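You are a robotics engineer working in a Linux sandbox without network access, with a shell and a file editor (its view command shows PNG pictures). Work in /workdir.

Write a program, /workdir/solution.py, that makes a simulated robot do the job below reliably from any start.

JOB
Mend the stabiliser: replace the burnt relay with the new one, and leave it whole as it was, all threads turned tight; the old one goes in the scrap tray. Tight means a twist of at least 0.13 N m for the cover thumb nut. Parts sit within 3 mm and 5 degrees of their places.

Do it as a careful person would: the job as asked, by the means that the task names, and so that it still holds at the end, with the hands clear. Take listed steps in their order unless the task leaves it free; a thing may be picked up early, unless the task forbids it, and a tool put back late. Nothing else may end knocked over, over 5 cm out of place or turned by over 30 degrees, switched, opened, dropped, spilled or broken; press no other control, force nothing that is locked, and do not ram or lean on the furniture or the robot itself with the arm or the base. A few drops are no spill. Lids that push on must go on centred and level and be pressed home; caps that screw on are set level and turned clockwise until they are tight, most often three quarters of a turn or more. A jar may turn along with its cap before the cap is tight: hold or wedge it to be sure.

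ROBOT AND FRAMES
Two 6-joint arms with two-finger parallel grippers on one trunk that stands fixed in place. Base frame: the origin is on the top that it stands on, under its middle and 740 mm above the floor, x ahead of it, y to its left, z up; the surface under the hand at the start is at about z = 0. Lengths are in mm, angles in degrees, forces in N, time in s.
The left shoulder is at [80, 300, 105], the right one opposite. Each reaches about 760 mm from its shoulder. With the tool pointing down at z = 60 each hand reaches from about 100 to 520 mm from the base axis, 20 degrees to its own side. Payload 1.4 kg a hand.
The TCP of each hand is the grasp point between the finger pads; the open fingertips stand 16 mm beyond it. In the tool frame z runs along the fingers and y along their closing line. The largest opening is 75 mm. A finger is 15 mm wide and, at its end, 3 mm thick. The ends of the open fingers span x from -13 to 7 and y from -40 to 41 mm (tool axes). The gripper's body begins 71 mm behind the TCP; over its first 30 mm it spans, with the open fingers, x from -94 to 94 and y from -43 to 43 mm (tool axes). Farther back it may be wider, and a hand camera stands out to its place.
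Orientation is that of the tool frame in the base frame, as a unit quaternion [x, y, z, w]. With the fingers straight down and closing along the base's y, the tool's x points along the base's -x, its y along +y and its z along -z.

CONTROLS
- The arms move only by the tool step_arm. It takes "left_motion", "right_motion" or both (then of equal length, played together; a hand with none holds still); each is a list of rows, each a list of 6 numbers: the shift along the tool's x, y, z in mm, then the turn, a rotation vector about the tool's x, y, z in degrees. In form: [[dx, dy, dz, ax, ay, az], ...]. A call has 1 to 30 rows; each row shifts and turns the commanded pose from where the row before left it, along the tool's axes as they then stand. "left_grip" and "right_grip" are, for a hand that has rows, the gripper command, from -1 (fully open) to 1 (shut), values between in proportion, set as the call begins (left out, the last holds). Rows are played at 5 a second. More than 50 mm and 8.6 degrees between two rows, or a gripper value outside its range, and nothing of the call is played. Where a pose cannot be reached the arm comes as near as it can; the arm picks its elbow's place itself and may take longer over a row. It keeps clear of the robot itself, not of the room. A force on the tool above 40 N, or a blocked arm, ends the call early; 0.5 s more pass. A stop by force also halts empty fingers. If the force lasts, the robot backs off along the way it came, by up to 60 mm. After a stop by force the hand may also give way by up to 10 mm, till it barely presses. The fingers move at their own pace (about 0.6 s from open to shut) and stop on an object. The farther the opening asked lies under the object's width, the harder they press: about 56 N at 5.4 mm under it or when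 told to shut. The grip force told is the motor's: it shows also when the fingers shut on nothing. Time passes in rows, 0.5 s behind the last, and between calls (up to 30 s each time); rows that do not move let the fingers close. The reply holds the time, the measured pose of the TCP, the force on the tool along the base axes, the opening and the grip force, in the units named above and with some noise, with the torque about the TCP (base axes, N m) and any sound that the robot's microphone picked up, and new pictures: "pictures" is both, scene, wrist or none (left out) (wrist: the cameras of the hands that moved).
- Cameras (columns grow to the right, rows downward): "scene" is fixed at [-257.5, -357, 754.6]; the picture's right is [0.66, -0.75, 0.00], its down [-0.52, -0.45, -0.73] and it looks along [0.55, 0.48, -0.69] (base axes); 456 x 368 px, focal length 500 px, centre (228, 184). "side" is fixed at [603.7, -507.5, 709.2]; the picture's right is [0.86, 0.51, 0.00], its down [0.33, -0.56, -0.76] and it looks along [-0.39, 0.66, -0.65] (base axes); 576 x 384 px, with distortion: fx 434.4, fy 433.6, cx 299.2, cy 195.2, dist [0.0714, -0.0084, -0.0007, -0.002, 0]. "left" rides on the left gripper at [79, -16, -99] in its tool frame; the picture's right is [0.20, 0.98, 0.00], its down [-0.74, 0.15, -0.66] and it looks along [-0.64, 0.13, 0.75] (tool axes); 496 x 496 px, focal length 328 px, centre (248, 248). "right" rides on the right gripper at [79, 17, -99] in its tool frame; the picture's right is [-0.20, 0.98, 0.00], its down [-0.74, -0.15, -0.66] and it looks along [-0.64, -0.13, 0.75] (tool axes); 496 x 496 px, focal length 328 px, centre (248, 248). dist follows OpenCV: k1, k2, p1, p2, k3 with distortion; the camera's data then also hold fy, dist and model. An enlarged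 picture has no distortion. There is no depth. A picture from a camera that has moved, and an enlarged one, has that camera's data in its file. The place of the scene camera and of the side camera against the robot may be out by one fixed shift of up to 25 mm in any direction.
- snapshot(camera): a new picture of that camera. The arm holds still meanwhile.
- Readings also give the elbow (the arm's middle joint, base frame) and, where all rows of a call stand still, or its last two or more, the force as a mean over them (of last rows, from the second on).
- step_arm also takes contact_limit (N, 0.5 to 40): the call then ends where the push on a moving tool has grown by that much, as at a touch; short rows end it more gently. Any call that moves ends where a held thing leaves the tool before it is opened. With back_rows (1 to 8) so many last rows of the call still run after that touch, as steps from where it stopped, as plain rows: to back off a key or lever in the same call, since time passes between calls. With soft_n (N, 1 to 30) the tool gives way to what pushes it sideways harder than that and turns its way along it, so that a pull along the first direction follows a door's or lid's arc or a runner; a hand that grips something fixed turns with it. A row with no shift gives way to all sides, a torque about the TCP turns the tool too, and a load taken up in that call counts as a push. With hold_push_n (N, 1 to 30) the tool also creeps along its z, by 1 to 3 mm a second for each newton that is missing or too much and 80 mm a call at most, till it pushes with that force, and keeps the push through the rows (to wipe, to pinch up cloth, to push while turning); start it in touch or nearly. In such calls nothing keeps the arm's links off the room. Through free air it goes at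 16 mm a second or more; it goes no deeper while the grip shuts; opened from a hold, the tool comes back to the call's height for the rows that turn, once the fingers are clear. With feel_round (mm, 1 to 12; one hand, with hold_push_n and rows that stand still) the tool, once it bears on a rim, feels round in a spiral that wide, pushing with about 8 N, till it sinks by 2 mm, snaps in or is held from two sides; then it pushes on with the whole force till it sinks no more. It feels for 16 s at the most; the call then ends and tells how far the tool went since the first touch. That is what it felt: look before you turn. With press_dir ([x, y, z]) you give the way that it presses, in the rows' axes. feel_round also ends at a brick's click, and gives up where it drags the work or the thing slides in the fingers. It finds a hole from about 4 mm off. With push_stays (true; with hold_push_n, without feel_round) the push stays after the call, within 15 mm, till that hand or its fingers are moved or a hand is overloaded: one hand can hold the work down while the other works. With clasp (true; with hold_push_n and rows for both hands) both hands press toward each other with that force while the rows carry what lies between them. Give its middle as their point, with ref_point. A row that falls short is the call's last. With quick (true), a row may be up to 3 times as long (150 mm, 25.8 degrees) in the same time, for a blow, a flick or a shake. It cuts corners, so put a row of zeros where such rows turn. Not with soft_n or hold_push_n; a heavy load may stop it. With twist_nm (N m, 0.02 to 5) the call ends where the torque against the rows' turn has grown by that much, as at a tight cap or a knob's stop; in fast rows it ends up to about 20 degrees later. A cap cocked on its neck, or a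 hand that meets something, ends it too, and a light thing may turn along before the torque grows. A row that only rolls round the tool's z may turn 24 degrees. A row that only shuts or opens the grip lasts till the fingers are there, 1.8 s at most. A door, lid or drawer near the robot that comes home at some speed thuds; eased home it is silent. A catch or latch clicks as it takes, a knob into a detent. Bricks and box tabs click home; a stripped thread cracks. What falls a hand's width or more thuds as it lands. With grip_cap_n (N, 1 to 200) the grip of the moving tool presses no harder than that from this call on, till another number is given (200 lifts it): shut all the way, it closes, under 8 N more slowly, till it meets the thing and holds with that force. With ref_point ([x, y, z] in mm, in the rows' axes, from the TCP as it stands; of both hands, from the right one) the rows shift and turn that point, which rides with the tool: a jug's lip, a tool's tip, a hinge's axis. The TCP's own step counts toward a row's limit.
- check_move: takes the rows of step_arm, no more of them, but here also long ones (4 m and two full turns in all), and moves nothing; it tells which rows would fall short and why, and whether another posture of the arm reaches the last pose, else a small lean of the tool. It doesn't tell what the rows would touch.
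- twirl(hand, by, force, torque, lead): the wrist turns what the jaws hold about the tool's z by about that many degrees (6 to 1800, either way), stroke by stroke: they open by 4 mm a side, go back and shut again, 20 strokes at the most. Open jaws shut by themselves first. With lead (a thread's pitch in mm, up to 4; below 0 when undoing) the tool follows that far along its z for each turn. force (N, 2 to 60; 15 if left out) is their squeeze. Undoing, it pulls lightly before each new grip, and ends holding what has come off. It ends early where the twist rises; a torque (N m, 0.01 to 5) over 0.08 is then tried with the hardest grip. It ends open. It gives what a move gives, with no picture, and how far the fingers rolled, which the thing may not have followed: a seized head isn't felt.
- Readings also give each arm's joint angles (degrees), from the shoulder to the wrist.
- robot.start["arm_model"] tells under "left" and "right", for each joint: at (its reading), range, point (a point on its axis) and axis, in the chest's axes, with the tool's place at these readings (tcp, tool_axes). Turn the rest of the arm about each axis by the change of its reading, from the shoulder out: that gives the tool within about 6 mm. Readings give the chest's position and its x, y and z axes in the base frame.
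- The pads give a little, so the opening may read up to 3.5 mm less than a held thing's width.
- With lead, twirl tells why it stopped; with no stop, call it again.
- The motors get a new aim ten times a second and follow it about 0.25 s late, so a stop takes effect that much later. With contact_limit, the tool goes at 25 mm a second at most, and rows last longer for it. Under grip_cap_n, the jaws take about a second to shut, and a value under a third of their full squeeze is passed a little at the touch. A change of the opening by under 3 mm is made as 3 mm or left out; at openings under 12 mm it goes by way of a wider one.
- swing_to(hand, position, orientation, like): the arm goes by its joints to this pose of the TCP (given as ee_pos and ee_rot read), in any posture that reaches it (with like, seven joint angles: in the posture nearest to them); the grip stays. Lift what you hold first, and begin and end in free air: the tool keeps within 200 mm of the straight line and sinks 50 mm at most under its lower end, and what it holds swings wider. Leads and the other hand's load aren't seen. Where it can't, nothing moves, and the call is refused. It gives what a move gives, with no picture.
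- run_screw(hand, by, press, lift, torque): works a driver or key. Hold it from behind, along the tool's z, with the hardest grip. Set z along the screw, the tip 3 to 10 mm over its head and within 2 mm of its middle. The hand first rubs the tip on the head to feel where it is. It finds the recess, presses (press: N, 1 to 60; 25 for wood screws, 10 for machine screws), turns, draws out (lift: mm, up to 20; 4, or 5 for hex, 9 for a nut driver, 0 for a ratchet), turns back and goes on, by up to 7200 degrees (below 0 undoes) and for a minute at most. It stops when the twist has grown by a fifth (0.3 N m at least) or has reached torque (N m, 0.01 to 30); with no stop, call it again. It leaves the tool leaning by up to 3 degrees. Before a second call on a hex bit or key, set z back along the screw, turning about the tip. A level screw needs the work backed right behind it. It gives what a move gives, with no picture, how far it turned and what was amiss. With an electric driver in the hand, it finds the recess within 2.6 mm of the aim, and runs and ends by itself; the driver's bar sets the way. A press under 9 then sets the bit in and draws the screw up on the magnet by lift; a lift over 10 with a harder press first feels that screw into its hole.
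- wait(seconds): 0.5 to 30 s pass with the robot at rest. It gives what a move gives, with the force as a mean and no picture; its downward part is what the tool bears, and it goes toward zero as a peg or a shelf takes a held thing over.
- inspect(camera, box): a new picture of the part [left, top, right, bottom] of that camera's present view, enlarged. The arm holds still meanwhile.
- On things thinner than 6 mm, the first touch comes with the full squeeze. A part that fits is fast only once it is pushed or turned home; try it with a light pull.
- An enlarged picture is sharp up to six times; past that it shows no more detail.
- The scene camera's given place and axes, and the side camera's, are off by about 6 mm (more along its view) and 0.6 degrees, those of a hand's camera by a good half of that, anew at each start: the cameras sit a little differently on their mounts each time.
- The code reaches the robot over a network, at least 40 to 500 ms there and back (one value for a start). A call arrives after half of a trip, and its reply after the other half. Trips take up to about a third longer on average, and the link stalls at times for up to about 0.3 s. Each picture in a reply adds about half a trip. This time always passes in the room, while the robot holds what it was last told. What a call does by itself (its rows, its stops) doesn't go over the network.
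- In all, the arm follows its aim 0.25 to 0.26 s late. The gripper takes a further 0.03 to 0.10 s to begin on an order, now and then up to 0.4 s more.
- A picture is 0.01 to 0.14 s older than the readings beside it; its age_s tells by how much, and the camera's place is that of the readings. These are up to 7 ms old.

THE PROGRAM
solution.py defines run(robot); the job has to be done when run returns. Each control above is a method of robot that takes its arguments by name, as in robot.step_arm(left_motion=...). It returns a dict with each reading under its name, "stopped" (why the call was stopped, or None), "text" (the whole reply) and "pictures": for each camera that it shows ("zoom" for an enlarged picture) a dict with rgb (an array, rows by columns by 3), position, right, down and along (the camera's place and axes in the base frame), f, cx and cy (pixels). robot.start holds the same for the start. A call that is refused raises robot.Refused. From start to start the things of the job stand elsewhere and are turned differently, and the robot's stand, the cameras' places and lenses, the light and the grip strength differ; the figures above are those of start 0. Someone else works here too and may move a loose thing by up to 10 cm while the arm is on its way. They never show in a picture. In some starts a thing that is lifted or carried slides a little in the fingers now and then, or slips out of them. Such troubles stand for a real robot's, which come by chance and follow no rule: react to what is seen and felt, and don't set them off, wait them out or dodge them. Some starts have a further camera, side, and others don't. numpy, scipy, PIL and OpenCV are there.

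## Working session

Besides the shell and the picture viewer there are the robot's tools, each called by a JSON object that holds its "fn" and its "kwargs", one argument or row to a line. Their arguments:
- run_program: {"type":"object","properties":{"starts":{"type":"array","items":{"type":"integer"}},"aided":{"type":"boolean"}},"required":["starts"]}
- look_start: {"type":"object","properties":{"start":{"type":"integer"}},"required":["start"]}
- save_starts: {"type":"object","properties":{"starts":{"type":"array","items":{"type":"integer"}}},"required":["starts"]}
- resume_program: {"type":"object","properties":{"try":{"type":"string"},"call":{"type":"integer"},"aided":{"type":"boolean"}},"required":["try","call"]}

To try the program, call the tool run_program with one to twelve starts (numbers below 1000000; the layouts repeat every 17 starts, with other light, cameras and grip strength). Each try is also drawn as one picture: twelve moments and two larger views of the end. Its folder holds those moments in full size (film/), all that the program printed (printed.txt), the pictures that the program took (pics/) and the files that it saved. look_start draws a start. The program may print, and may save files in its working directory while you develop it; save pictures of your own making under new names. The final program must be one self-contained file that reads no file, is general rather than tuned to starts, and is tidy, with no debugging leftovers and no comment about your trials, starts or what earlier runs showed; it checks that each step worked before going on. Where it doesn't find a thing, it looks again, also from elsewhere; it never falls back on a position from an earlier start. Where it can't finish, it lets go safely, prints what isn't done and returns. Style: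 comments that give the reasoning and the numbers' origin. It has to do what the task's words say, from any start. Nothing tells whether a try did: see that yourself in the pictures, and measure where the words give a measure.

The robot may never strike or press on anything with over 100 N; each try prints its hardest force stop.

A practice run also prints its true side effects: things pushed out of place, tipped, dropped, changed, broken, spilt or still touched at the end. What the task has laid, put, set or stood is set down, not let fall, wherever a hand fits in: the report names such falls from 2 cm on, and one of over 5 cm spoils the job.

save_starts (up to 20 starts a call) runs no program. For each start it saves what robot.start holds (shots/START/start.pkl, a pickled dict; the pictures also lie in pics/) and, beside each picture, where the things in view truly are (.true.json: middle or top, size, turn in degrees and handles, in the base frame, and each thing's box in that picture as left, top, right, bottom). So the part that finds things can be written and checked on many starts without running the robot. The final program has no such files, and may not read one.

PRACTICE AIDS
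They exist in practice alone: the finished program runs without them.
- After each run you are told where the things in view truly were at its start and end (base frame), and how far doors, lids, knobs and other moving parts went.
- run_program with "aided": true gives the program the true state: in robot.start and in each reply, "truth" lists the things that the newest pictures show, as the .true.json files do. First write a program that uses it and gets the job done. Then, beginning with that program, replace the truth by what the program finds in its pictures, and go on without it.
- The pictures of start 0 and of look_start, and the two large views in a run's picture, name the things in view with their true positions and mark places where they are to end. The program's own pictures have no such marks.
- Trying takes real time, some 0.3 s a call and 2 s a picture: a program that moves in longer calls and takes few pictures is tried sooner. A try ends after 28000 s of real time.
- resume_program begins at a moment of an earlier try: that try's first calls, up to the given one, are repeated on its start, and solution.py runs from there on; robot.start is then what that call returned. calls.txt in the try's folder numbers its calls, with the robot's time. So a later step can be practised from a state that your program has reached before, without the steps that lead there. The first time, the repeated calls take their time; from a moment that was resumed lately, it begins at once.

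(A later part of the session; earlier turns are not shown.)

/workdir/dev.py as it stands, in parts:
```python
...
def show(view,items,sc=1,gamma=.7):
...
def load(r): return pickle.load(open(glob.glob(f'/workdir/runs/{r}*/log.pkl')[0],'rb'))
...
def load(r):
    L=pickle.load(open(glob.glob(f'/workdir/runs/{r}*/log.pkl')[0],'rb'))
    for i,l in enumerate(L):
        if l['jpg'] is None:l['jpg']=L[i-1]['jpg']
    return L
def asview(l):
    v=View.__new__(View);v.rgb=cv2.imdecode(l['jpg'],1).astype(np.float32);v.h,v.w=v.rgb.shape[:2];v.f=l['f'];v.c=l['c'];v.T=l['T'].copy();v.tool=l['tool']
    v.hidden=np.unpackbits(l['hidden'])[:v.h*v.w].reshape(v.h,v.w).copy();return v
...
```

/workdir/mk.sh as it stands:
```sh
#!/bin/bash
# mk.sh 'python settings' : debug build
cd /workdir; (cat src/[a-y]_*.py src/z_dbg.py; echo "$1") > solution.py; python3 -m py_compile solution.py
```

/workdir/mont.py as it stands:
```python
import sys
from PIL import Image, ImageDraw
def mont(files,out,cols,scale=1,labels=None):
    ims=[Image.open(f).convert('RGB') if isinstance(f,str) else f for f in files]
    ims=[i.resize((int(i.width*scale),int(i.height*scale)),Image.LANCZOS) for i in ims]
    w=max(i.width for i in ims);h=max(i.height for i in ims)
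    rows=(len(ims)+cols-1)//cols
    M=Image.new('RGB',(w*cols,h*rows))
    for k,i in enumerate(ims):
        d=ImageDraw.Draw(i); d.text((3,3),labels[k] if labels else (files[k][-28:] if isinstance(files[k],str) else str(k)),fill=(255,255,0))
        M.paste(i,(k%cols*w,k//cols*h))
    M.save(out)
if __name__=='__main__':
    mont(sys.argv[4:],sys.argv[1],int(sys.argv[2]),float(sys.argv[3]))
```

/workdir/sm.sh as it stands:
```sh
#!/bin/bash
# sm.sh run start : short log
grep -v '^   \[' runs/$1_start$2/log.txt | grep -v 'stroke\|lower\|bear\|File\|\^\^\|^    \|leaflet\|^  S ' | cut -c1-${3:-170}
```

{"fn": "resume_program", "kwargs": {
  "try": "063_start155",
  "call": 216,
  "aided": true
}}

```text
start 155: the program ran to its end; ended at 1185 s after 532 calls; force stops 0; side effects: none; picture: runs/064_start155/film.png
truly, at the start (base frame, mm): stabiliser cover middle [253.0, -90.0, 99.0], turned -90.0 degrees; new relay middle [22.0, -100.0, 18.0], turned -1.0 degrees; cover thumb nut middle [289.0, -162.0, 129.0], turned -90.0 degrees; cover thumb nut middle [217.0, -18.0, 129.0], turned -90.0 degrees; scrap top [238.0, -320.0, 4.0], turned -90.0 degrees; scrap tray middle [238.0, -320.0, 13.0], turned -90.0 degrees; voltage stabiliser middle [253.0, -90.0, 67.0], turned -90.0 degrees; leaflet middle [493.0, -136.0, 133.0], turned -109.0 degrees; relay holder middle [223.0, 110.0, 10.0], turned -90.0 degrees
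truly, at the end (base frame, mm): stabiliser cover middle [252.0, -91.0, 99.0], turned -90.0 degrees; new relay middle [241.0, -136.0, 81.0], turned -90.0 degrees; cover thumb nut middle [289.0, -162.0, 128.0], turned 109.0 degrees; cover thumb nut middle [217.0, -18.0, 128.0], turned -75.0 degrees; burnt relay middle [244.0, -320.0, 22.0], turned -49.0 degrees; scrap top [238.0, -320.0, 4.0], turned -90.0 degrees; scrap tray middle [238.0, -320.0, 13.0], turned -90.0 degrees; voltage stabiliser middle [253.0, -90.0, 67.0], turned -90.0 degrees; relay holder middle [222.0, 107.0, 10.0], turned -90.0 degrees; leaflet middle [493.0, -136.0, 133.0], turned -109.0 degrees
596.9 Trouble: the new relay doesn't show in its place. @plug/fetch/pick/confirm
1184.7 == END call 697 t 1184.7 real 847
```

```bash
cd /workdir && for s in 153 154 156 157 158 159 160 161 162 163 164; do echo "$s: inserts: $(grep -c 'lower plug/insert' runs/063_start$s/log.txt) relay, $(grep -c 'lower put_cover_on/insert' runs/063_start$s/log.txt) cover, $(grep -c 'screw_on/insert (' runs/063_start$s/log.txt) nuts, holder $(grep -c 'stand_up/insert (' runs/063_start$s/log.txt); $(grep tight runs/063_start$s/log.txt | grep -v == | tr '\n' ' ')"; done; ./sm.sh 063 163 | sed -n 8,60p; python3 mont.py v/a.png 2 1.5 $(ls runs/063_start153/film/* | tail -1) $(ls runs/063_start163/film/* | tail -1)
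```

```text
153: inserts: 1 relay, 1 cover, 3 nuts, holder 1;   tight True 0.08 0.31 20.0 3   tight True 0.06 0.29 19.9 1 
154: inserts: 1 relay, 1 cover, 2 nuts, holder 1;   tight True 0.05 0.33 20.7 1   tight True 0.04 0.27 20.7 2 
156: inserts: 1 relay, 2 cover, 7 nuts, holder 1;   tight True 0.07 0.35 20.7 1   tight True 0.07 0.35 19.9 1 
157: inserts: 1 relay, 1 cover, 2 nuts, holder 1;   tight True 0.07 0.37 19.8 1   tight True 0.08 0.3 20.2 1 
158: inserts: 2 relay, 1 cover, 3 nuts, holder 1;   tight True 0.08 0.37 19.5 1   tight True 0.06 0.3 20.6 4 
159: inserts: 1 relay, 1 cover, 3 nuts, holder 1;   tight True 0.06 0.31 20.9 1   tight True 0.08 0.32 20.5 1 
160: inserts: 1 relay, 1 cover, 2 nuts, holder 1;   tight True 0.06 0.3 19.7 2   tight True 0.06 0.34 19.7 0 
161: inserts: 2 relay, 1 cover, 3 nuts, holder 1;   tight True 0.09 0.35 20.4 1   tight True 0.08 0.45 19.7 1 
162: inserts: 1 relay, 1 cover, 4 nuts, holder 1;   tight True 0.09 0.41 19.8 1   tight True 0.07 0.29 20.0 2 
163: inserts: 1 relay, 1 cover, 3 nuts, holder 1;   tight True 0.06 0.28 19.4 21   tight True 0.06 0.29 20.9 3 
164: inserts: 1 relay, 1 cover, 2 nuts, holder 1;   tight True 0.05 0.29 20.0 1   tight True 0.07 0.43 20.0 0 
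== 4 take the cover off call 239 t 384.7 real 425
  move cover right b35 [  0.   0. 146.] None
   ! 399.8 stopped in row 2 (right hand): the held thing left the tool; the commanded pose is now the measured one  take_cover_off/fetch/lift/move
Trouble: the cover slipped out of the fingers. @take_cover_off/fetch/lift/move/follow/trace/play/play
  found cover 421.3 [202.7  60.   84.2] 0 truth ([203.0, 60.0, 99.0], -90.0, 0)
  move cover right b50 [  0.   0. 146.] None
   ! 453.9 stopped in row 2 (right hand): the held thing left the tool; the commanded pose is now the measured one  take_cover_off/fetch/lift/move
Trouble: the cover slipped out of the fingers. @take_cover_off/fetch/lift/move/follow/trace/play/play
  found cover 476.7 [202.6  59.   84.2] 0 truth ([202.0, 59.0, 99.0], -90.0, 0)
  move cover left b35 [  0.   0. 146.] None
  set down [200.  500.  -45.6] 0
== 5 look inside call 336 t 530.7 real 628
   key 0.83   key 0.01   key -0.00   key 0.02 -> burnt relay 0 ([191.0, 14.0, 81.0], -90.0, 0)
== 6 pull the burnt relay call 345 t 541.5 real 638
  pull right b0 [ 0. -0. 32.]
  press [ 6.9 17.2 99.3] 44.0 24 23.1 2
== 7 put it in the scrap tray call 396 t 624.2 real 744
  set down [ 210.6 -174.    23.7] 45
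== 8 plug the new relay in call 419 t 651.2 real 779
  move new relay left b50 [-0.  -3.8 19.2] [172.6 259.9  24. ]
Trouble: the new relay doesn't show in its place. @plug/fetch/pick/confirm
  found new relay 678.8 [325.2 388.9  17.5] 151 truth ([333.0, 384.0, 18.0], 149.0, 90)
  move new relay left b80 [-0.  -4.9 29.9] [313.3 307.6  17.5]
  set down [313.3 307.6  17.5] 90
  move new relay left b50 [-0.  -3.8 32.2] [172.6 259.9  24. ]
   key 0.79   key 0.27   key 0.31   key 0.29 -> new relay 135 ([170.0, 258.0, 40.0], 45.0, 0)
  move new relay left b30 [-2.5  0.  33.3] None
== 9 put the cover on call 575 t 826.5 real 969
  move cover left b35 [  0.   0. 146.] None
  move cover left b35 [  0.   0. 146.] None
== 10 tighten the first nut call 633 t 889.1 real 1036
  move first nut left b0 [-0.  0. 19.] None
  tight True 0.06 0.28 19.4 21
== 11 tighten the second nut call 720 t 1038.1 real 1194
  move second nut right b0 [-0.  0. 19.] None
  tight True 0.06 0.29 20.9 3
== 12 clear the hands call 812 t 1190.0 real 1368
== END call 818 t 1201.1 real 1372
```

View /workdir/v/a.png

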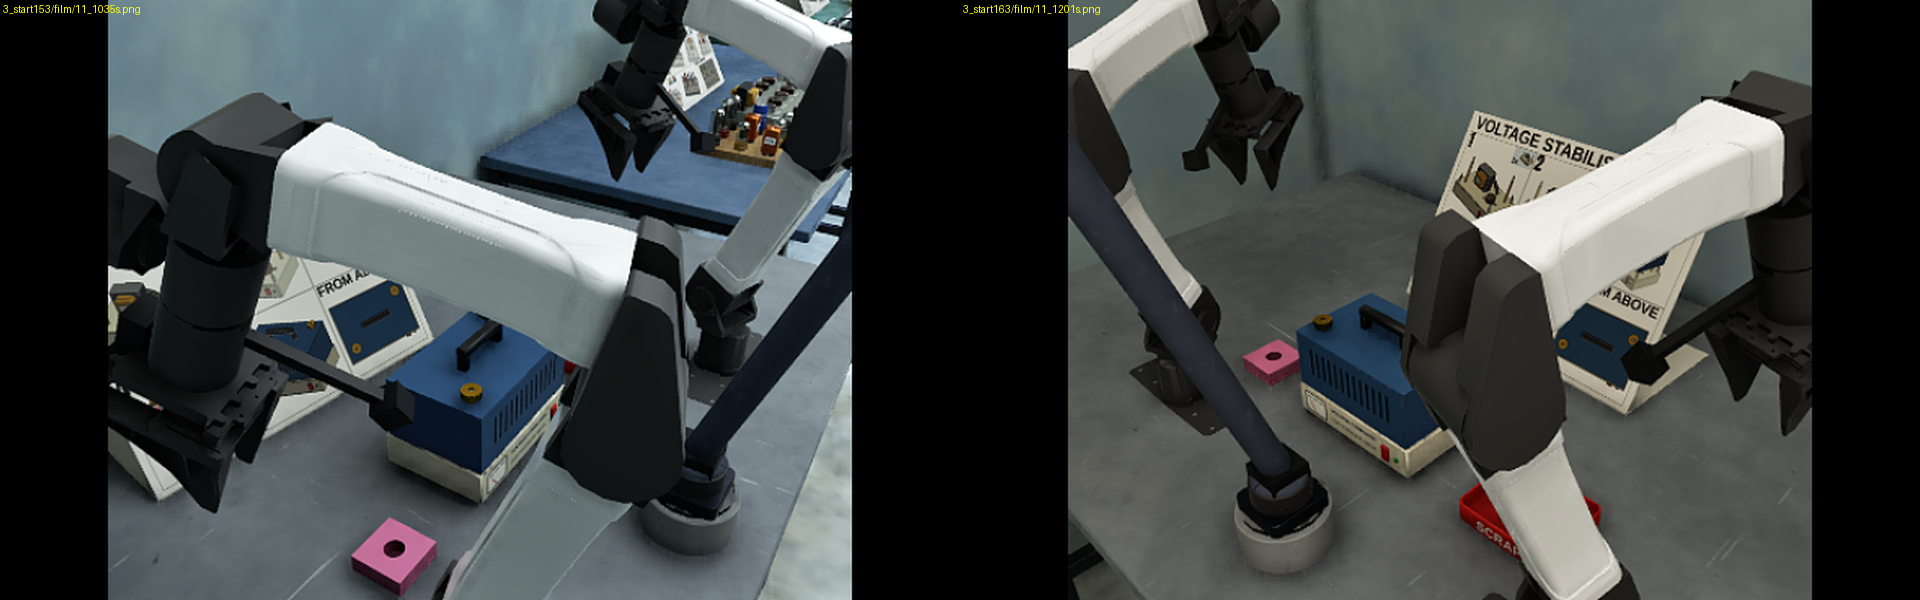

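```bash
cd /workdir && grep -n "take_cover_off" runs/063_start163/steps.txt | grep -v "/go " | cut -c1-230 | sed -n '10,22p;34,44p'; awk '/== 4/{f=1} /== 5/{f=0} f' runs/063_start163/log.txt | grep '^   \[' | cut -c1-150; a=$(grep check_tray runs/063_start153/log.txt | tail -1 | sed 's/.*\[\([0-9]*\)\] .*/\1/'); b=$(grep check_tray runs/063_start163/log.txt | tail -1 | sed 's/^ *\[\([0-9]*\)\] .*/\1/'); python3 - <<EOF
exec(open('dev.py').read().split("if __name__")[0])
ims=[];lab=[]
for r in('063_start153','063_start163'):
    l=[l for l in load(r) if 'check_tray' in l['tag']][-1];ims.append(show(asview(l),[]));lab.append(r)
mont(ims,'v/a.png',2,.7,lab)
EOF
```

```text
215:275 444.1 take_cover_off/fetch/pick/move r n1 p[207.1, 60.0, 173.2] f[2.2, 2.4, 2.8] o38.2 q[ 61  -5   0 109  31  68 -21] | right joints allow a turn about the tool's z of: [140.0, -100.0]
216:276 445.0 take_cover_off/fetch/pick/move r n1 p[206.9, 59.9, 157.8] f[1.0, 2.3, 1.5] o38.2 q[ 61  -5   0 112  27  68 -21] | right joints allow a turn about the tool's z of: [140.0, -100.0]
217:277 445.8 take_cover_off/fetch/pick/lower r n1 p[205.6, 59.8, 152.3] f[1.7, 2.0, 1.8] o38.2 q[ 61  -5   0 114  26  68 -21] | right joints allow a turn about the tool's z of: [140.0, -100.0]
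218:278 446.9 take_cover_off/fetch/pick/lower r n1 p[204.8, 60.5, 150.3] f[2.2, 3.4, 1.6] o38.2 q[ 61  -5   0 115  25  68 -21] | right joints allow a turn about the tool's z of: [140.0, -100.0]
219:279 447.7 take_cover_off/fetch/pick/lower r n1 p[205.5, 59.7, 149.5] f[1.4, 0.8, 1.7] o38.2 q[ 61  -5   0 115  25  68 -21] | right joints allow a turn about the tool's z of: [140.0, -100.0]
220:280 448.5 take_cover_off/fetch/pick/lower r n1 p[205.4, 59.6, 146.8] f[1.8, 3.4, 2.1] o38.2 q[ 61  -5   0 116  24  68 -21] | right joints allow a turn about the tool's z of: [140.0, -100.0]
221:281 449.3 take_cover_off/fetch/pick/lower r n1 p[206.2, 59.1, 144.1] f[0.6, 0.8, 2.5] o38.2 q[ 61  -5   0 116  24  68 -21] | right joints allow a turn about the tool's z of: [140.0, -100.0]
222:283 451.0 take_cover_off/fetch/pick/rest r n3 p[207.6, 58.5, 144.0] f[-1.0, -0.5, -0.6] o13.7 q[ 61  -5   0 116  24  68 -21] | right joints allow a turn about the tool's z of: [140.0, -100.0]
223:284 451.8 take_cover_off/fetch/lift/move r n1 p[208.0, 58.1, 145.1] f[-2.1, -0.7, -6.2] o13.7 q[ 61  -5   0 116  24  68 -21] | right joints allow a turn about the tool's z of: [140.0, -100.0]
224:285 452.9 take_cover_off/fetch/lift/move r n2 p[207.4, 59.1, 152.5] f[0.4, 1.0, -6.5] o13.7 q[ 61  -5   0 113  27  68 -21] | right joints allow a turn about the tool's z of: [140.0, -100.0]
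225:286 453.9 take_cover_off/fetch/lift/move r n2 p[207.3, 58.7, 177.0] f[-0.4, -1.0, -2.0] o0.0 q[ 61  -6   0 110  30  68 -21] | right joints allow a turn about the tool's z of: [140.0, -100.0] / stopped in row 2 (right hand): th
234:300 488.8 take_cover_off/fetch/pick/go/rest l n1 p[200.6, 152.8, 207.5] f[-0.3, 0.3, 0.7] o38.2 q[  9 -14   0 111  84  45  12] | left joints allow a turn about the tool's z of: [140.0, -70.0]
236:303 494.2 take_cover_off/fetch/pick/move l n1 p[204.8, 61.6, 174.2] f[1.6, -0.8, 2.3] o38.2 q[ 50 -15   0 109  59  66 -36] | left joints allow a turn about the tool's z of: [80.0, -170.0]
248:316 506.1 take_cover_off/fetch/lift/move l n3 p[206.1, 62.2, 207.2] f[-2.6, 2.3, -8.4] o13.7 q[ 50 -14   0 101  65  67 -36] | left joints allow a turn about the tool's z of: [80.0, -170.0]
249:317 507.6 take_cover_off/fetch/lift/move l n3 p[207.5, 63.9, 236.8] f[-3.4, 1.7, -9.0] o13.7 q[ 49 -12   0  92  72  67 -36] | left joints allow a turn about the tool's z of: [80.0, -170.0]
250:318 509.0 take_cover_off/fetch/lift/move l n4 p[208.9, 63.0, 271.1] f[-2.6, 1.3, -8.4] o13.7 q[ 49  -8   0  80  80  66 -37] | left joints allow a turn about the tool's z of: [80.0, -170.0]
255:324 519.4 take_cover_off/put_aside/leave/set_down/move l n1 p[205.9, 496.0, 120.0] f[-0.1, 2.4, -1.0] o13.7 q[-63 -23   0 127  50  67 -40] | left joints allow a turn about the tool's z of: [80.0, -170.0]
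256:325 520.2 take_cover_off/put_aside/leave/set_down/lower l n1 p[205.1, 496.4, 115.2] f[0.2, 3.7, -1.6] o13.7 q[-62 -24   0 128  49  68 -40] | left joints allow a turn about the tool's z of: [80.0, -170.0]
257:326 521.1 take_cover_off/put_aside/leave/set_down/lower l n1 p[205.5, 496.4, 114.1] f[-0.9, 0.8, -2.5] o13.7 q[-62 -24   0 128  49  68 -40] | left joints allow a turn about the tool's z of: [80.0, -170.0]
258:327 521.9 take_cover_off/put_aside/leave/set_down/lower l n1 p[204.7, 497.0, 112.7] f[0.0, -0.1, -1.5] o13.7 q[-62 -24   0 128  49  68 -40] | left joints allow a turn about the tool's z of: [80.0, -170.0]
259:328 522.7 take_cover_off/put_aside/leave/set_down/lower l n1 p[204.4, 496.4, 109.5] f[0.3, 0.2, -1.7] o13.7 q[-62 -24   0 129  48  68 -40] | left joints allow a turn about the tool's z of: [80.0, -170.0]
260:329 523.6 take_cover_off/put_aside/leave/set_down/lower l n1 p[205.0, 497.1, 106.9] f[0.7, 0.0, -1.3] o13.7 q[-62 -23   0 130  48  68 -40] | left joints allow a turn about the tool's z of: [80.0, -170.0]
261:330 524.5 take_cover_off/put_aside/leave/set_down/lower l n1 p[204.7, 497.4, 106.2] f[-0.1, -2.5, -1.8] o13.7 q[-62 -23   0 130  47  68 -40] | left joints allow a turn about the tool's z of: [80.0, -170.0]
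262:331 525.3 take_cover_off/put_aside/leave/set_down/lower l n1 p[205.1, 497.2, 106.1] f[-1.1, 0.3, 3.0] o13.7 q[-62 -23   0 130  47  68 -40] | left joints allow a turn about the tool's z of: [80.0, -170.0]
   [175] take_cover_off/fetch/pick/confirm cover 0.85 80 [-0.2  0.3  0.3 -0.  -0.1  0.2]
   [176] take_cover_off/fetch/pick/confirm cover 0.74 50 [ 0.3  0.3  0.7 -0.  -0.2 -0.2]
   [332] identify scene cover [188. 128.  46.] 0.98 97 [203.1  60.8  84.2] 0
   [333] recover/find_again/find/study cover 0.89 169 [-0.5 -0.8 -0.1 -0.  -0.  -0.2]
   [489] identify left cover [203.1  60.8  46. ] 0.93 165 [202.6  60.   84.2] 0
   [490] recover/find_again/find/study/confirm cover 0.89 166 [ 0.2 -0.1 -0.1 -0.1 -0.   0. ]
   [491] take_cover_off/fetch/pick/confirm cover 0.8 59 [-1.1 -0.7  0.6 -0.   0.   0.3]
   [492] take_cover_off/fetch/pick/confirm cover 0.8 48 [ 1.4 -0.3  0.4 -0.2 -0.1 -0.2]
   [648] identify scene cover [188. 128.  46.] 0.96 100 [202.9  60.5  84.2] 0
   [649] recover/find_again/find/study cover 0.93 169 [-0.3 -1.6 -0.3 -0.1 -0.  -0.1]
   [805] identify left cover [202.9  60.5  46. ] 0.92 159 [202.6  59.2  84.2] 0
   [806] recover/find_again/find/study/confirm cover 0.92 169 [-0.3 -1.7 -0.1 -0.1 -0.  -0.1]
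   [807] take_cover_off/fetch/pick/confirm cover 0.9 71 [-0.7 -0.4  0.2 -0.1 -0.  -0. ]
   [808] take_cover_off/fetch/pick/confirm cover 0.91 49 [ 1.3 -0.2  0.2 -0.2 -0.   0.2]
   [809] f/put_aside/leave/set_down/carry_over/check_hold cover 0.03 49 [ 0.3 -0.1 -0.1 -0.  -0.1 -0. ]
   [810] f/put_aside/leave/set_down/carry_over/check_hold cover 0.96 55 [ 0.2 -0.9 -6.6 -0.4 -0.   0.1]
   [811] f/put_aside/leave/set_down/carry_over/check_hold cover 0.67 56 [  0.2 -40.3   2.1 -14.4  -0.1   0.1]
   [812] f/put_aside/leave/set_down/carry_over/check_hold cover 0.96 55 [ 0.2 -7.8 -1.4 -0.5 -0.   0.1]
   [813] f/put_aside/leave/set_down/carry_over/check_hold cover 0.07 57 [ 0.   9.7 -4.2  3.6 -0.   0.1]
   [814] f/put_aside/leave/set_down/carry_over/check_hold cover 0.09 58 [ 0.2 -6.4 -3.2 -2.4 -0.1 -0. ]
   [815] f/put_aside/leave/set_down/carry_over/check_hold cover 0.96 55 [ 0.2 -2.5  6.8 -0.4 -0.   0.1]
   [816] f/put_aside/leave/set_down/carry_over/check_hold cover 0.97 55 [ 0.2 34.4 11.1 13.6 -0.1  0.1]
   [817] f/put_aside/leave/set_down/carry_over/check_hold cover 0.02 52 [-0.1 15.8 -2.3  5.3  0.  -0. ]
   [818] f/put_aside/leave/set_down/carry_over/check_hold cover 0.96 54 [ 0.2  2.7 15.  -0.3 -0.1  0.1]
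   [819] f/put_aside/leave/set_down/carry_over/check_hold cover 0.96 55 [ 0.2 39.9 19.2 13.6 -0.1  0.1]
   [820] f/put_aside/leave/set_down/carry_over/check_hold cover 0.96 55 [  0.2 -37.5  -1.8 -14.4  -0.    0.1]
   [821] f/put_aside/leave/set_down/carry_over/check_hold cover 0.96 55 [ 0.2 -0.9 -6.6 -0.4 -0.   0.1]
   [822] f/put_aside/leave/set_down/carry_over/check_hold cover 0.97 55 [ 0.2 35.9 -2.3 13.6 -0.   0.1]
   [823] f/put_aside/leave/set_down/carry_over/check_hold cover 0.96 55 [  0.2 -32.5   6.5 -14.3  -0.    0.1]
   [824] f/put_aside/leave/set_down/carry_over/check_hold cover 0.96 54 [ 0.2  4.3  1.6 -0.3 -0.1  0.1]
   [825] f/put_aside/leave/set_down/carry_over/check_hold cover 0.12 54 [-0.  23.6 -3.1  8.6  0.   0. ]
   [826] f/put_aside/leave/set_down/carry_over/check_hold cover 0.04 61 [  0.1 -45.3   5.5 -15.8  -0.   -0. ]
   [827] f/put_aside/leave/set_down/carry_over/check_hold cover 0.94 55 [ 0.3  8.9  9.7 -0.1 -0.1  0. ]
   [828] f/put_aside/leave/set_down/carry_over/check_hold cover 0.04 63 [ 0.1 13.1 -2.   4.7 -0.   0. ]
   [829] f/put_aside/leave/set_down/carry_over/check_hold cover 0.96 54 [  0.2 -30.6  -6.9 -14.3  -0.    0.1]
   [830] f/put_aside/leave/set_down/carry_over/check_hold cover 0.96 54 [  0.2   5.9 -11.7  -0.3  -0.1   0. ]
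   [831] f/put_aside/leave/set_down/carry_over/check_hold cover 0.96 54 [ 0.2 42.6 -7.6 13.8 -0.   0. ]
   [832] f/put_aside/leave/set_down/carry_over/check_hold cover 0.86 54 [  0.2 -27.2   1.7 -13.9  -0.1  -0.2]
   [833] f/put_aside/leave/set_down/carry_over/check_hold cover 0.92 55 [ 0.2  9.6 -3.7  0.1 -0.1 -0.1]
   [834] f/put_aside/leave/set_down/carry_over/check_hold cover 0.09 58 [-0.  24.  -6.1  9.1  0.   0. ]
   [835] f/put_aside/leave/set_down/carry_over/check_hold cover 0.5 62 [ -1.4 -30.3  10.7 -12.4   0.3  -1.1]
   [836] f/put_aside/leave/set_down/carry_over/check_hold cover 0.55 58 [-0.7  7.9  3.6  1.4  0.1 -1. ]
   [837] f/put_aside/leave/set_down/carry_over/check_hold cover 0.07 63 [-0.1 19.1 -3.9  7.1  0.   0. ]
   [838] take_cover_off/put_aside/leave/confirm cover 0.96 80 [-0.9  1.8 -0.2  0.1  0.   0.1]
```

View /workdir/v/a.png

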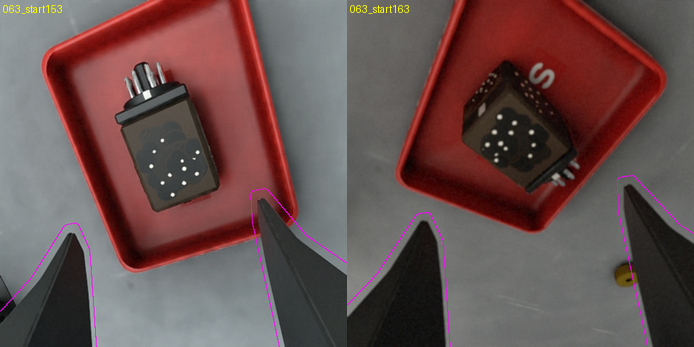

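```bash
cd /workdir && cp -r src old/src_064 && ./mk.sh 'NOSIDE=0.4;DROP=0.5;WHAT=("nut",)'
```

```text
(no output)
```

{"fn": "run_program", "kwargs": {
  "starts": [165,166,167,168,169,170,171,172,173,174,176,177],
  "aided": true
}}

```text
start 165: the program ran to its end; ended at 1483 s after 996 calls; force stops 0; side effects: none; picture: runs/065_start165/film.png
truly, at the start (base frame, mm): stabiliser cover middle [253.0, 10.0, 99.0], turned -90.0 degrees; new relay middle [104.0, 117.0, 18.0], turned 0.0 degrees; cover thumb nut middle [289.0, -62.0, 129.0], turned -90.0 degrees; cover thumb nut middle [217.0, 82.0, 129.0], turned -90.0 degrees; scrap top [238.0, -220.0, 4.0], turned -90.0 degrees; scrap tray middle [238.0, -220.0, 13.0], turned -90.0 degrees; relay holder middle [223.0, 210.0, 10.0], turned -90.0 degrees; leaflet middle [572.0, 52.0, 133.0], turned -71.0 degrees; voltage stabiliser middle [253.0, 10.0, 67.0], turned -90.0 degrees
truly, at the end (base frame, mm): stabiliser cover middle [253.0, 11.0, 99.0], turned -90.0 degrees; cover thumb nut middle [289.0, -62.0, 128.0], turned -92.0 degrees; cover thumb nut middle [217.0, 82.0, 128.0], turned -164.0 degrees; burnt relay middle [239.0, -211.0, 22.0], turned 180.0 degrees; scrap top [238.0, -220.0, 4.0], turned -90.0 degrees; scrap tray middle [238.0, -220.0, 13.0], turned -90.0 degrees; relay holder middle [224.0, 211.0, 10.0], turned -90.0 degrees; voltage stabiliser middle [253.0, 10.0, 67.0], turned -90.0 degrees
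239.6 Trouble: the first nut slipped out of the fingers. @>/undo/put_aside/leave/w/set_down/carry_over/go/follow/trace/play/play
604.3 Trouble: something is in the way of the new relay. @plug/fetch/leave/w/set_down
881.0 DROP first nut screw_on/insert/move [216.7  82.4 151.2]
882.7 Trouble: the first nut slipped out of the fingers. @<lambda>/screw_on/insert/move/follow/trace/play/play
939.2 Trouble: the first nut isn't on its stud. @<lambda>/screw_on/undo/w/stroke
979.1 Trouble: the first nut isn't on its stud. @<lambda>/screw_on/undo/w/stroke
1026.9 Trouble: the first nut isn't on its stud. @<lambda>/screw_on/undo/w/stroke
1310.6 DROP second nut screw_on/fetch/lift/move [ 400.8 -199.    45.9]
1312.2 Trouble: the second nut slipped out of the fingers. @<lambda>/screw_on/fetch/lift/move/follow/trace/play/play
1482.5 == END call 996 t 1482.5 real 1795

start 166: the program ran to its end; ended at 1173 s after 823 calls; force stops 0; side effects: none; picture: runs/065_start166/film.png
truly, at the start (base frame, mm): stabiliser cover middle [203.0, 60.0, 99.0], turned -90.0 degrees; new relay middle [284.0, 257.0, 18.0], turned -14.0 degrees; cover thumb nut middle [239.0, -12.0, 129.0], turned -90.0 degrees; cover thumb nut middle [167.0, 132.0, 129.0], turned -90.0 degrees; scrap top [188.0, -170.0, 4.0], turned -90.0 degrees; relay holder middle [173.0, 260.0, 10.0], turned -90.0 degrees; leaflet middle [451.0, 164.0, 133.0], turned -91.0 degrees; voltage stabiliser middle [203.0, 60.0, 67.0], turned -90.0 degrees; scrap tray middle [188.0, -170.0, 13.0], turned -90.0 degrees
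truly, at the end (base frame, mm): stabiliser cover middle [203.0, 60.0, 99.0], turned -90.0 degrees; new relay middle [191.0, 14.0, 81.0], turned -90.0 degrees; cover thumb nut middle [239.0, -12.0, 128.0], turned -109.0 degrees; cover thumb nut middle [167.0, 132.0, 128.0], turned -97.0 degrees; scrap top [189.0, -170.0, 4.0], turned -90.0 degrees; relay holder middle [172.0, 257.0, 10.0], turned -90.0 degrees; scrap tray middle [189.0, -170.0, 13.0], turned -90.0 degrees; leaflet middle [451.0, 164.0, 133.0], turned -91.0 degrees; voltage stabiliser middle [203.0, 60.0, 67.0], turned -90.0 degrees
229.0 DROP first nut o/put_aside/leave/set_down/carry_over/go [172.8 135.2 164.8]
230.5 Trouble: the first nut slipped out of the fingers. @>/undo/put_aside/leave/w/set_down/carry_over/go/follow/trace/play/play
394.0 DROP second nut o/put_aside/leave/set_down/carry_over/go [429.  492.  109.9]
395.6 Trouble: the second nut slipped out of the fingers. @>/undo/put_aside/leave/w/set_down/carry_over/go/follow/trace/play/play
1173.1 == END call 823 t 1173.1 real 1451

start 167: the program ran to its end; ended at 1019 s after 687 calls; force stops 0; side effects: none; picture: runs/065_start167/film.png
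truly, at the start (base frame, mm): stabiliser cover middle [253.0, 10.0, 99.0], turned -90.0 degrees; new relay middle [321.0, 210.0, 18.0], turned 156.0 degrees; cover thumb nut middle [289.0, -62.0, 129.0], turned -90.0 degrees; cover thumb nut middle [217.0, 82.0, 129.0], turned -90.0 degrees; scrap top [238.0, -220.0, 4.0], turned -90.0 degrees; scrap tray middle [238.0, -220.0, 13.0], turned -90.0 degrees; relay holder middle [223.0, 210.0, 10.0], turned -90.0 degrees; leaflet middle [474.0, -10.0, 133.0], turned -90.0 degrees; voltage stabiliser middle [253.0, 10.0, 67.0], turned -90.0 degrees
truly, at the end (base frame, mm): stabiliser cover middle [254.0, 10.0, 99.0], turned -90.0 degrees; new relay middle [241.0, -36.0, 81.0], turned -90.0 degrees; cover thumb nut middle [289.0, -62.0, 128.0], turned 33.0 degrees; cover thumb nut middle [217.0, 82.0, 128.0], turned -52.0 degrees; burnt relay middle [238.0, -212.0, 22.0], turned -177.0 degrees; scrap top [238.0, -220.0, 4.0], turned -90.0 degrees; scrap tray middle [238.0, -220.0, 13.0], turned -90.0 degrees; relay holder middle [222.0, 208.0, 10.0], turned -90.0 degrees; voltage stabiliser middle [253.0, 10.0, 67.0], turned -90.0 degrees; leaflet middle [474.0, -10.0, 133.0], turned -90.0 degrees
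1019.2 == END call 687 t 1019.2 real 1277

start 168: the program ran to its end; ended at 1170 s after 711 calls; force stops 0; side effects: none; picture: runs/065_start168/film.png
truly, at the start (base frame, mm): stabiliser cover middle [253.0, 10.0, 99.0], turned -90.0 degrees; new relay middle [131.0, 231.0, 18.0], turned -5.0 degrees; cover thumb nut middle [289.0, -62.0, 129.0], turned -90.0 degrees; cover thumb nut middle [217.0, 82.0, 129.0], turned -90.0 degrees; scrap top [238.0, -220.0, 4.0], turned -90.0 degrees; scrap tray middle [238.0, -220.0, 13.0], turned -90.0 degrees; leaflet middle [499.0, -105.0, 133.0], turned -85.0 degrees; relay holder middle [223.0, 210.0, 10.0], turned -90.0 degrees; voltage stabiliser middle [253.0, 10.0, 67.0], turned -90.0 degrees
truly, at the end (base frame, mm): stabiliser cover middle [254.0, 11.0, 99.0], turned -90.0 degrees; new relay middle [241.0, -36.0, 81.0], turned -90.0 degrees; cover thumb nut middle [289.0, -62.0, 128.0], turned 113.0 degrees; cover thumb nut middle [217.0, 82.0, 128.0], turned -12.0 degrees; burnt relay middle [237.0, -212.0, 22.0], turned -93.0 degrees; scrap top [238.0, -220.0, 4.0], turned -90.0 degrees; relay holder middle [224.0, 208.0, 10.0], turned -90.0 degrees; scrap tray middle [238.0, -220.0, 13.0], turned -90.0 degrees; leaflet middle [499.0, -105.0, 133.0], turned -85.0 degrees; voltage stabiliser middle [253.0, 10.0, 67.0], turned -90.0 degrees
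1170.1 == END call 711 t 1170.1 real 1441

start 169: the program ran to its end; ended at 1334 s after 815 calls; force stops 0; side effects: none; picture: runs/065_start169/film.png
truly, at the start (base frame, mm): stabiliser cover middle [253.0, -90.0, 99.0], turned -90.0 degrees; new relay middle [94.0, 168.0, 18.0], turned 178.0 degrees; cover thumb nut middle [289.0, -162.0, 129.0], turned -90.0 degrees; cover thumb nut middle [217.0, -18.0, 129.0], turned -90.0 degrees; scrap top [238.0, -320.0, 4.0], turned -90.0 degrees; leaflet middle [470.0, -42.0, 133.0], turned -89.0 degrees; voltage stabiliser middle [253.0, -90.0, 67.0], turned -90.0 degrees; scrap tray middle [238.0, -320.0, 13.0], turned -90.0 degrees; relay holder middle [107.0, 120.0, 10.0], turned -87.0 degrees
truly, at the end (base frame, mm): stabiliser cover middle [254.0, -89.0, 99.0], turned -90.0 degrees; cover thumb nut middle [289.0, -162.0, 128.0], turned 121.0 degrees; cover thumb nut middle [217.0, -18.0, 128.0], turned -103.0 degrees; burnt relay middle [245.0, -309.0, 22.0], turned 58.0 degrees; scrap top [241.0, -318.0, 4.0], turned -90.0 degrees; scrap tray middle [241.0, -318.0, 13.0], turned -90.0 degrees; voltage stabiliser middle [253.0, -90.0, 67.0], turned -90.0 degrees; relay holder middle [106.0, 118.0, 10.0], turned -87.0 degrees; leaflet middle [470.0, -42.0, 133.0], turned -90.0 degrees
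280.8 DROP first nut o/put_aside/leave/set_down/carry_over/go [256.3 115.1  86.9]
282.4 Trouble: the first nut slipped out of the fingers. @>/undo/put_aside/leave/w/set_down/carry_over/go/follow/trace/play/play
1333.6 == END call 815 t 1333.6 real 1651

start 170: the program ran to its end; ended at 1216 s after 782 calls; force stops 0; side effects: none; picture: runs/065_start170/film.png
truly, at the start (base frame, mm): stabiliser cover middle [253.0, 10.0, 99.0], turned -90.0 degrees; new relay middle [359.0, 175.0, 18.0], turned 20.0 degrees; cover thumb nut middle [289.0, -62.0, 129.0], turned -90.0 degrees; cover thumb nut middle [217.0, 82.0, 129.0], turned -90.0 degrees; scrap top [238.0, -220.0, 4.0], turned -90.0 degrees; scrap tray middle [238.0, -220.0, 13.0], turned -90.0 degrees; relay holder middle [223.0, 210.0, 10.0], turned -90.0 degrees; leaflet middle [547.0, 65.0, 133.0], turned -99.0 degrees; voltage stabiliser middle [253.0, 10.0, 67.0], turned -90.0 degrees
truly, at the end (base frame, mm): stabiliser cover middle [253.0, 11.0, 99.0], turned -90.0 degrees; new relay middle [242.0, -36.0, 81.0], turned -90.0 degrees; cover thumb nut middle [289.0, -62.0, 129.0], turned 54.0 degrees; cover thumb nut middle [217.0, 82.0, 129.0], turned -32.0 degrees; scrap top [238.0, -220.0, 4.0], turned -90.0 degrees; scrap tray middle [238.0, -220.0, 13.0], turned -90.0 degrees; relay holder middle [224.0, 212.0, 10.0], turned -90.0 degrees; voltage stabiliser middle [253.0, 10.0, 67.0], turned -90.0 degrees; leaflet middle [547.0, 65.0, 133.0], turned -99.0 degrees
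0 no side
1031.3 DROP second nut screw_on/insert/move [288.8 -60.1 153.7]
1032.8 Trouble: the second nut slipped out of the fingers. @<lambda>/screw_on/insert/move/follow/trace/play/play
1216.1 == END call 782 t 1216.1 real 1483

start 171: the program ran to its end; ended at 1231 s after 766 calls; force stops 0; side effects: none; picture: runs/065_start171/film.png
truly, at the start (base frame, mm): stabiliser cover middle [203.0, 60.0, 99.0], turned -90.0 degrees; new relay middle [7.0, 127.0, 18.0], turned -131.0 degrees; cover thumb nut middle [239.0, -12.0, 129.0], turned -90.0 degrees; cover thumb nut middle [167.0, 132.0, 129.0], turned -90.0 degrees; scrap top [188.0, -170.0, 4.0], turned -90.0 degrees; scrap tray middle [188.0, -170.0, 13.0], turned -90.0 degrees; relay holder middle [173.0, 260.0, 10.0], turned -90.0 degrees; leaflet middle [470.0, -48.0, 133.0], turned -104.0 degrees; voltage stabiliser middle [203.0, 60.0, 67.0], turned -90.0 degrees
truly, at the end (base frame, mm): stabiliser cover middle [204.0, 60.0, 99.0], turned -90.0 degrees; cover thumb nut middle [239.0, -12.0, 128.0], turned 99.0 degrees; cover thumb nut middle [167.0, 132.0, 128.0], turned 89.0 degrees; burnt relay middle [185.0, -166.0, 22.0], turned -162.0 degrees; scrap top [188.0, -170.0, 4.0], turned -90.0 degrees; relay holder middle [169.0, 260.0, 10.0], turned -90.0 degrees; scrap tray middle [188.0, -170.0, 13.0], turned -90.0 degrees; voltage stabiliser middle [203.0, 60.0, 67.0], turned -90.0 degrees; leaflet middle [470.0, -48.0, 133.0], turned -104.0 degrees
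896.8 DROP first nut screw_on/fetch/lift/move [297.6 250.9  32.7]
898.6 Trouble: the first nut slipped out of the fingers. @<lambda>/screw_on/fetch/lift/move/follow/trace/play/play
1231.2 == END call 766 t 1231.2 real 1473

start 172: the program ran to its end; ended at 1220 s after 786 calls; force stops 0; side effects: none; picture: runs/065_start172/film.png
truly, at the start (base frame, mm): stabiliser cover middle [253.0, -90.0, 99.0], turned -90.0 degrees; new relay middle [22.0, -100.0, 18.0], turned -1.0 degrees; cover thumb nut middle [289.0, -162.0, 129.0], turned -90.0 degrees; cover thumb nut middle [217.0, -18.0, 129.0], turned -90.0 degrees; scrap top [238.0, -320.0, 4.0], turned -90.0 degrees; scrap tray middle [238.0, -320.0, 13.0], turned -90.0 degrees; voltage stabiliser middle [253.0, -90.0, 67.0], turned -90.0 degrees; leaflet middle [493.0, -136.0, 133.0], turned -109.0 degrees; relay holder middle [223.0, 110.0, 10.0], turned -90.0 degrees
truly, at the end (base frame, mm): stabiliser cover middle [252.0, -91.0, 99.0], turned -90.0 degrees; new relay middle [241.0, -136.0, 81.0], turned -90.0 degrees; cover thumb nut middle [289.0, -162.0, 128.0], turned -149.0 degrees; cover thumb nut middle [217.0, -18.0, 128.0], turned -79.0 degrees; burnt relay middle [240.0, -307.0, 22.0], turned 77.0 degrees; scrap top [237.0, -320.0, 4.0], turned -90.0 degrees; scrap tray middle [237.0, -320.0, 13.0], turned -90.0 degrees; voltage stabiliser middle [253.0, -90.0, 67.0], turned -90.0 degrees; relay holder middle [227.0, 109.0, 10.0], turned -90.0 degrees; leaflet middle [494.0, -136.0, 133.0], turned -109.0 degrees
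995.9 DROP second nut screw_on/insert/carry_over/go [ 278.7 -175.7  213.5]
997.5 Trouble: the second nut slipped out of the fingers. @<lambda>/screw_on/insert/carry_over/go/follow/trace/play/play
1220.2 == END call 786 t 1220.2 real 1483

start 173: the program ran to its end; ended at 1473 s after 839 calls; force stops 0; side effects: none; picture: runs/065_start173/film.png
truly, at the start (base frame, mm): stabiliser cover middle [253.0, 10.0, 99.0], turned -90.0 degrees; new relay middle [355.0, 173.0, 18.0], turned 133.0 degrees; cover thumb nut middle [289.0, -62.0, 129.0], turned -90.0 degrees; cover thumb nut middle [217.0, 82.0, 129.0], turned -90.0 degrees; scrap top [238.0, -220.0, 4.0], turned -90.0 degrees; scrap tray middle [238.0, -220.0, 13.0], turned -90.0 degrees; relay holder middle [223.0, 210.0, 10.0], turned -90.0 degrees; leaflet middle [571.0, 52.0, 133.0], turned -110.0 degrees; voltage stabiliser middle [253.0, 10.0, 67.0], turned -90.0 degrees
truly, at the end (base frame, mm): stabiliser cover middle [252.0, 9.0, 99.0], turned -90.0 degrees; new relay middle [242.0, -36.0, 81.0], turned -90.0 degrees; cover thumb nut middle [289.0, -62.0, 128.0], turned -86.0 degrees; cover thumb nut middle [217.0, 82.0, 128.0], turned -79.0 degrees; burnt relay middle [237.0, -209.0, 22.0], turned -91.0 degrees; scrap top [239.0, -218.0, 4.0], turned -90.0 degrees; scrap tray middle [239.0, -218.0, 13.0], turned -90.0 degrees; relay holder middle [222.0, 209.0, 10.0], turned -90.0 degrees; voltage stabiliser middle [253.0, 10.0, 67.0], turned -90.0 degrees
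973.6 DROP first nut screw_on/insert/carry_over/go [263.8 121.1 144.8]
975.5 Trouble: the first nut slipped out of the fingers. @<lambda>/screw_on/insert/carry_over/go/follow/trace/play/play
1472.9 == END call 839 t 1472.9 real 1798

start 174: the program ran to its end; ended at 996 s after 599 calls; force stops 0; side effects: none; picture: runs/065_start174/film.png
truly, at the start (base frame, mm): stabiliser cover middle [253.0, 10.0, 99.0], turned -90.0 degrees; new relay middle [314.0, 220.0, 18.0], turned 80.0 degrees; cover thumb nut middle [289.0, -62.0, 129.0], turned -90.0 degrees; cover thumb nut middle [217.0, 82.0, 129.0], turned -90.0 degrees; scrap top [238.0, -220.0, 4.0], turned -90.0 degrees; relay holder middle [223.0, 210.0, 10.0], turned -90.0 degrees; scrap tray middle [238.0, -220.0, 13.0], turned -90.0 degrees; leaflet middle [500.0, 74.0, 133.0], turned -75.0 degrees; voltage stabiliser middle [253.0, 10.0, 67.0], turned -90.0 degrees
truly, at the end (base frame, mm): stabiliser cover middle [253.0, 10.0, 99.0], turned -90.0 degrees; new relay middle [242.0, -36.0, 81.0], turned -90.0 degrees; cover thumb nut middle [398.0, -249.0, 7.0], turned -57.0 degrees; cover thumb nut middle [368.0, 171.0, 10.0], turned 106.0 degrees; burnt relay middle [237.0, -213.0, 22.0], turned -91.0 degrees; scrap top [238.0, -220.0, 4.0], turned -90.0 degrees; scrap tray middle [238.0, -220.0, 13.0], turned -90.0 degrees; relay holder middle [222.0, 207.0, 10.0], turned -90.0 degrees; voltage stabiliser middle [253.0, 10.0, 67.0], turned -90.0 degrees; leaflet middle [502.0, 74.0, 133.0], turned -76.0 degrees
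0 no side
240.2 DROP first nut o/put_aside/leave/set_down/carry_over/go [336.5 189.8 135.8]
241.7 Trouble: the first nut slipped out of the fingers. @>/undo/put_aside/leave/w/set_down/carry_over/go/follow/trace/play/play
756.4 Trouble: the first nut lies where no hand can take it. @<lambda>/screw_on/fetch/w/next_move
802.7 Trouble: the first nut lies where no hand can take it. @<lambda>/screw_on/fetch/w/next_move
843.6 Trouble: the first nut lies where no hand can take it. @<lambda>/screw_on/fetch/w/next_move
883.4 Trouble: the first nut lies where no hand can take it. @<lambda>/screw_on/fetch/w/next_move
925.5 Trouble: the first nut lies where no hand can take it. @<lambda>/screw_on/fetch/w/next_move
967.3 Trouble: the first nut lies where no hand can take it. @<lambda>/screw_on/fetch/w/next_move
967.3 NOT DONE tighten the first nut

start 176: the program ran to its end; ended at 1383 s after 1058 calls; force stops 0; side effects: none; picture: runs/065_start176/film.png
truly, at the start (base frame, mm): stabiliser cover middle [253.0, -90.0, 99.0], turned -90.0 degrees; new relay middle [44.0, 100.0, 18.0], turned -78.0 degrees; cover thumb nut middle [289.0, -162.0, 129.0], turned -90.0 degrees; cover thumb nut middle [217.0, -18.0, 129.0], turned -90.0 degrees; scrap top [238.0, -320.0, 4.0], turned -90.0 degrees; scrap tray middle [238.0, -320.0, 13.0], turned -90.0 degrees; voltage stabiliser middle [253.0, -90.0, 67.0], turned -90.0 degrees; relay holder middle [223.0, 110.0, 10.0], turned -90.0 degrees; leaflet middle [533.0, 7.0, 133.0], turned -85.0 degrees
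truly, at the end (base frame, mm): stabiliser cover middle [254.0, -89.0, 99.0], turned -90.0 degrees; cover thumb nut middle [289.0, -162.0, 128.0], turned 120.0 degrees; cover thumb nut middle [217.0, -18.0, 128.0], turned -116.0 degrees; burnt relay middle [241.0, -311.0, 22.0], turned -123.0 degrees; scrap top [238.0, -320.0, 4.0], turned -90.0 degrees; scrap tray middle [238.0, -320.0, 13.0], turned -90.0 degrees; relay holder middle [227.0, 107.0, 10.0], turned -89.0 degrees; voltage stabiliser middle [253.0, -90.0, 67.0], turned -90.0 degrees
237.5 DROP first nut o/put_aside/leave/set_down/carry_over/go [232.1 -26.6 187.7]
238.9 Trouble: the first nut slipped out of the fingers. @>/undo/put_aside/leave/w/set_down/carry_over/go/follow/trace/play/play
903.7 DROP first nut screw_on/fetch/leave/set_down/move [400.3 400.3  24.9]
905.3 Trouble: the first nut slipped out of the fingers. @<lambda>/screw_on/fetch/leave/w/set_down/move/follow/trace/play/play
1383.4 == END call 1058 t 1383.4 real 1778

start 177: the program ran to its end; ended at 1797 s after 970 calls; force stops 1, the hardest at 44 N; side effects: none; picture: runs/065_start177/film.png
truly, at the start (base frame, mm): stabiliser cover middle [253.0, -90.0, 99.0], turned -90.0 degrees; new relay middle [229.0, 220.0, 18.0], turned 128.0 degrees; cover thumb nut middle [289.0, -162.0, 129.0], turned -90.0 degrees; cover thumb nut middle [217.0, -18.0, 129.0], turned -90.0 degrees; scrap top [238.0, -320.0, 4.0], turned -90.0 degrees; leaflet middle [522.0, -188.0, 133.0], turned -74.0 degrees; scrap tray middle [238.0, -320.0, 13.0], turned -90.0 degrees; voltage stabiliser middle [253.0, -90.0, 67.0], turned -90.0 degrees; relay holder middle [223.0, 110.0, 10.0], turned -90.0 degrees
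truly, at the end (base frame, mm): stabiliser cover middle [253.0, -90.0, 99.0], turned -90.0 degrees; new relay middle [241.0, -136.0, 81.0], turned -90.0 degrees; cover thumb nut middle [289.0, -162.0, 128.0], turned -41.0 degrees; cover thumb nut middle [217.0, -18.0, 129.0], turned 150.0 degrees; burnt relay middle [240.0, -311.0, 22.0], turned -106.0 degrees; scrap top [238.0, -320.0, 4.0], turned -90.0 degrees; scrap tray middle [238.0, -320.0, 13.0], turned -90.0 degrees; relay holder middle [223.0, 108.0, 10.0], turned -90.0 degrees; voltage stabiliser middle [253.0, -90.0, 67.0], turned -90.0 degrees; leaflet middle [522.0, -188.0, 133.0], turned -74.0 degrees
769.3 Trouble: something is in the way of the new relay. @plug/fetch/leave/w/set_down
1059.8 Trouble: the cover slipped out of the fingers. @put_cover_on/fetch/lift/move/follow/trace/play/play
1067.8 Trouble: the cover lies where no hand can take it. @put_cover_on/take_cover_off/fetch/w/next_move
1084.0 Trouble: the cover lies where no hand can take it. @put_cover_on/take_cover_off/fetch/w/next_move
1447.6 DROP second nut screw_on/insert/move [ 286.3 -162.5  152.5]
1449.5 Trouble: the second nut slipped out of the fingers. @<lambda>/screw_on/insert/move/follow/trace/play/play
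1796.4 == END call 970 t 1796.4 real 2093
```

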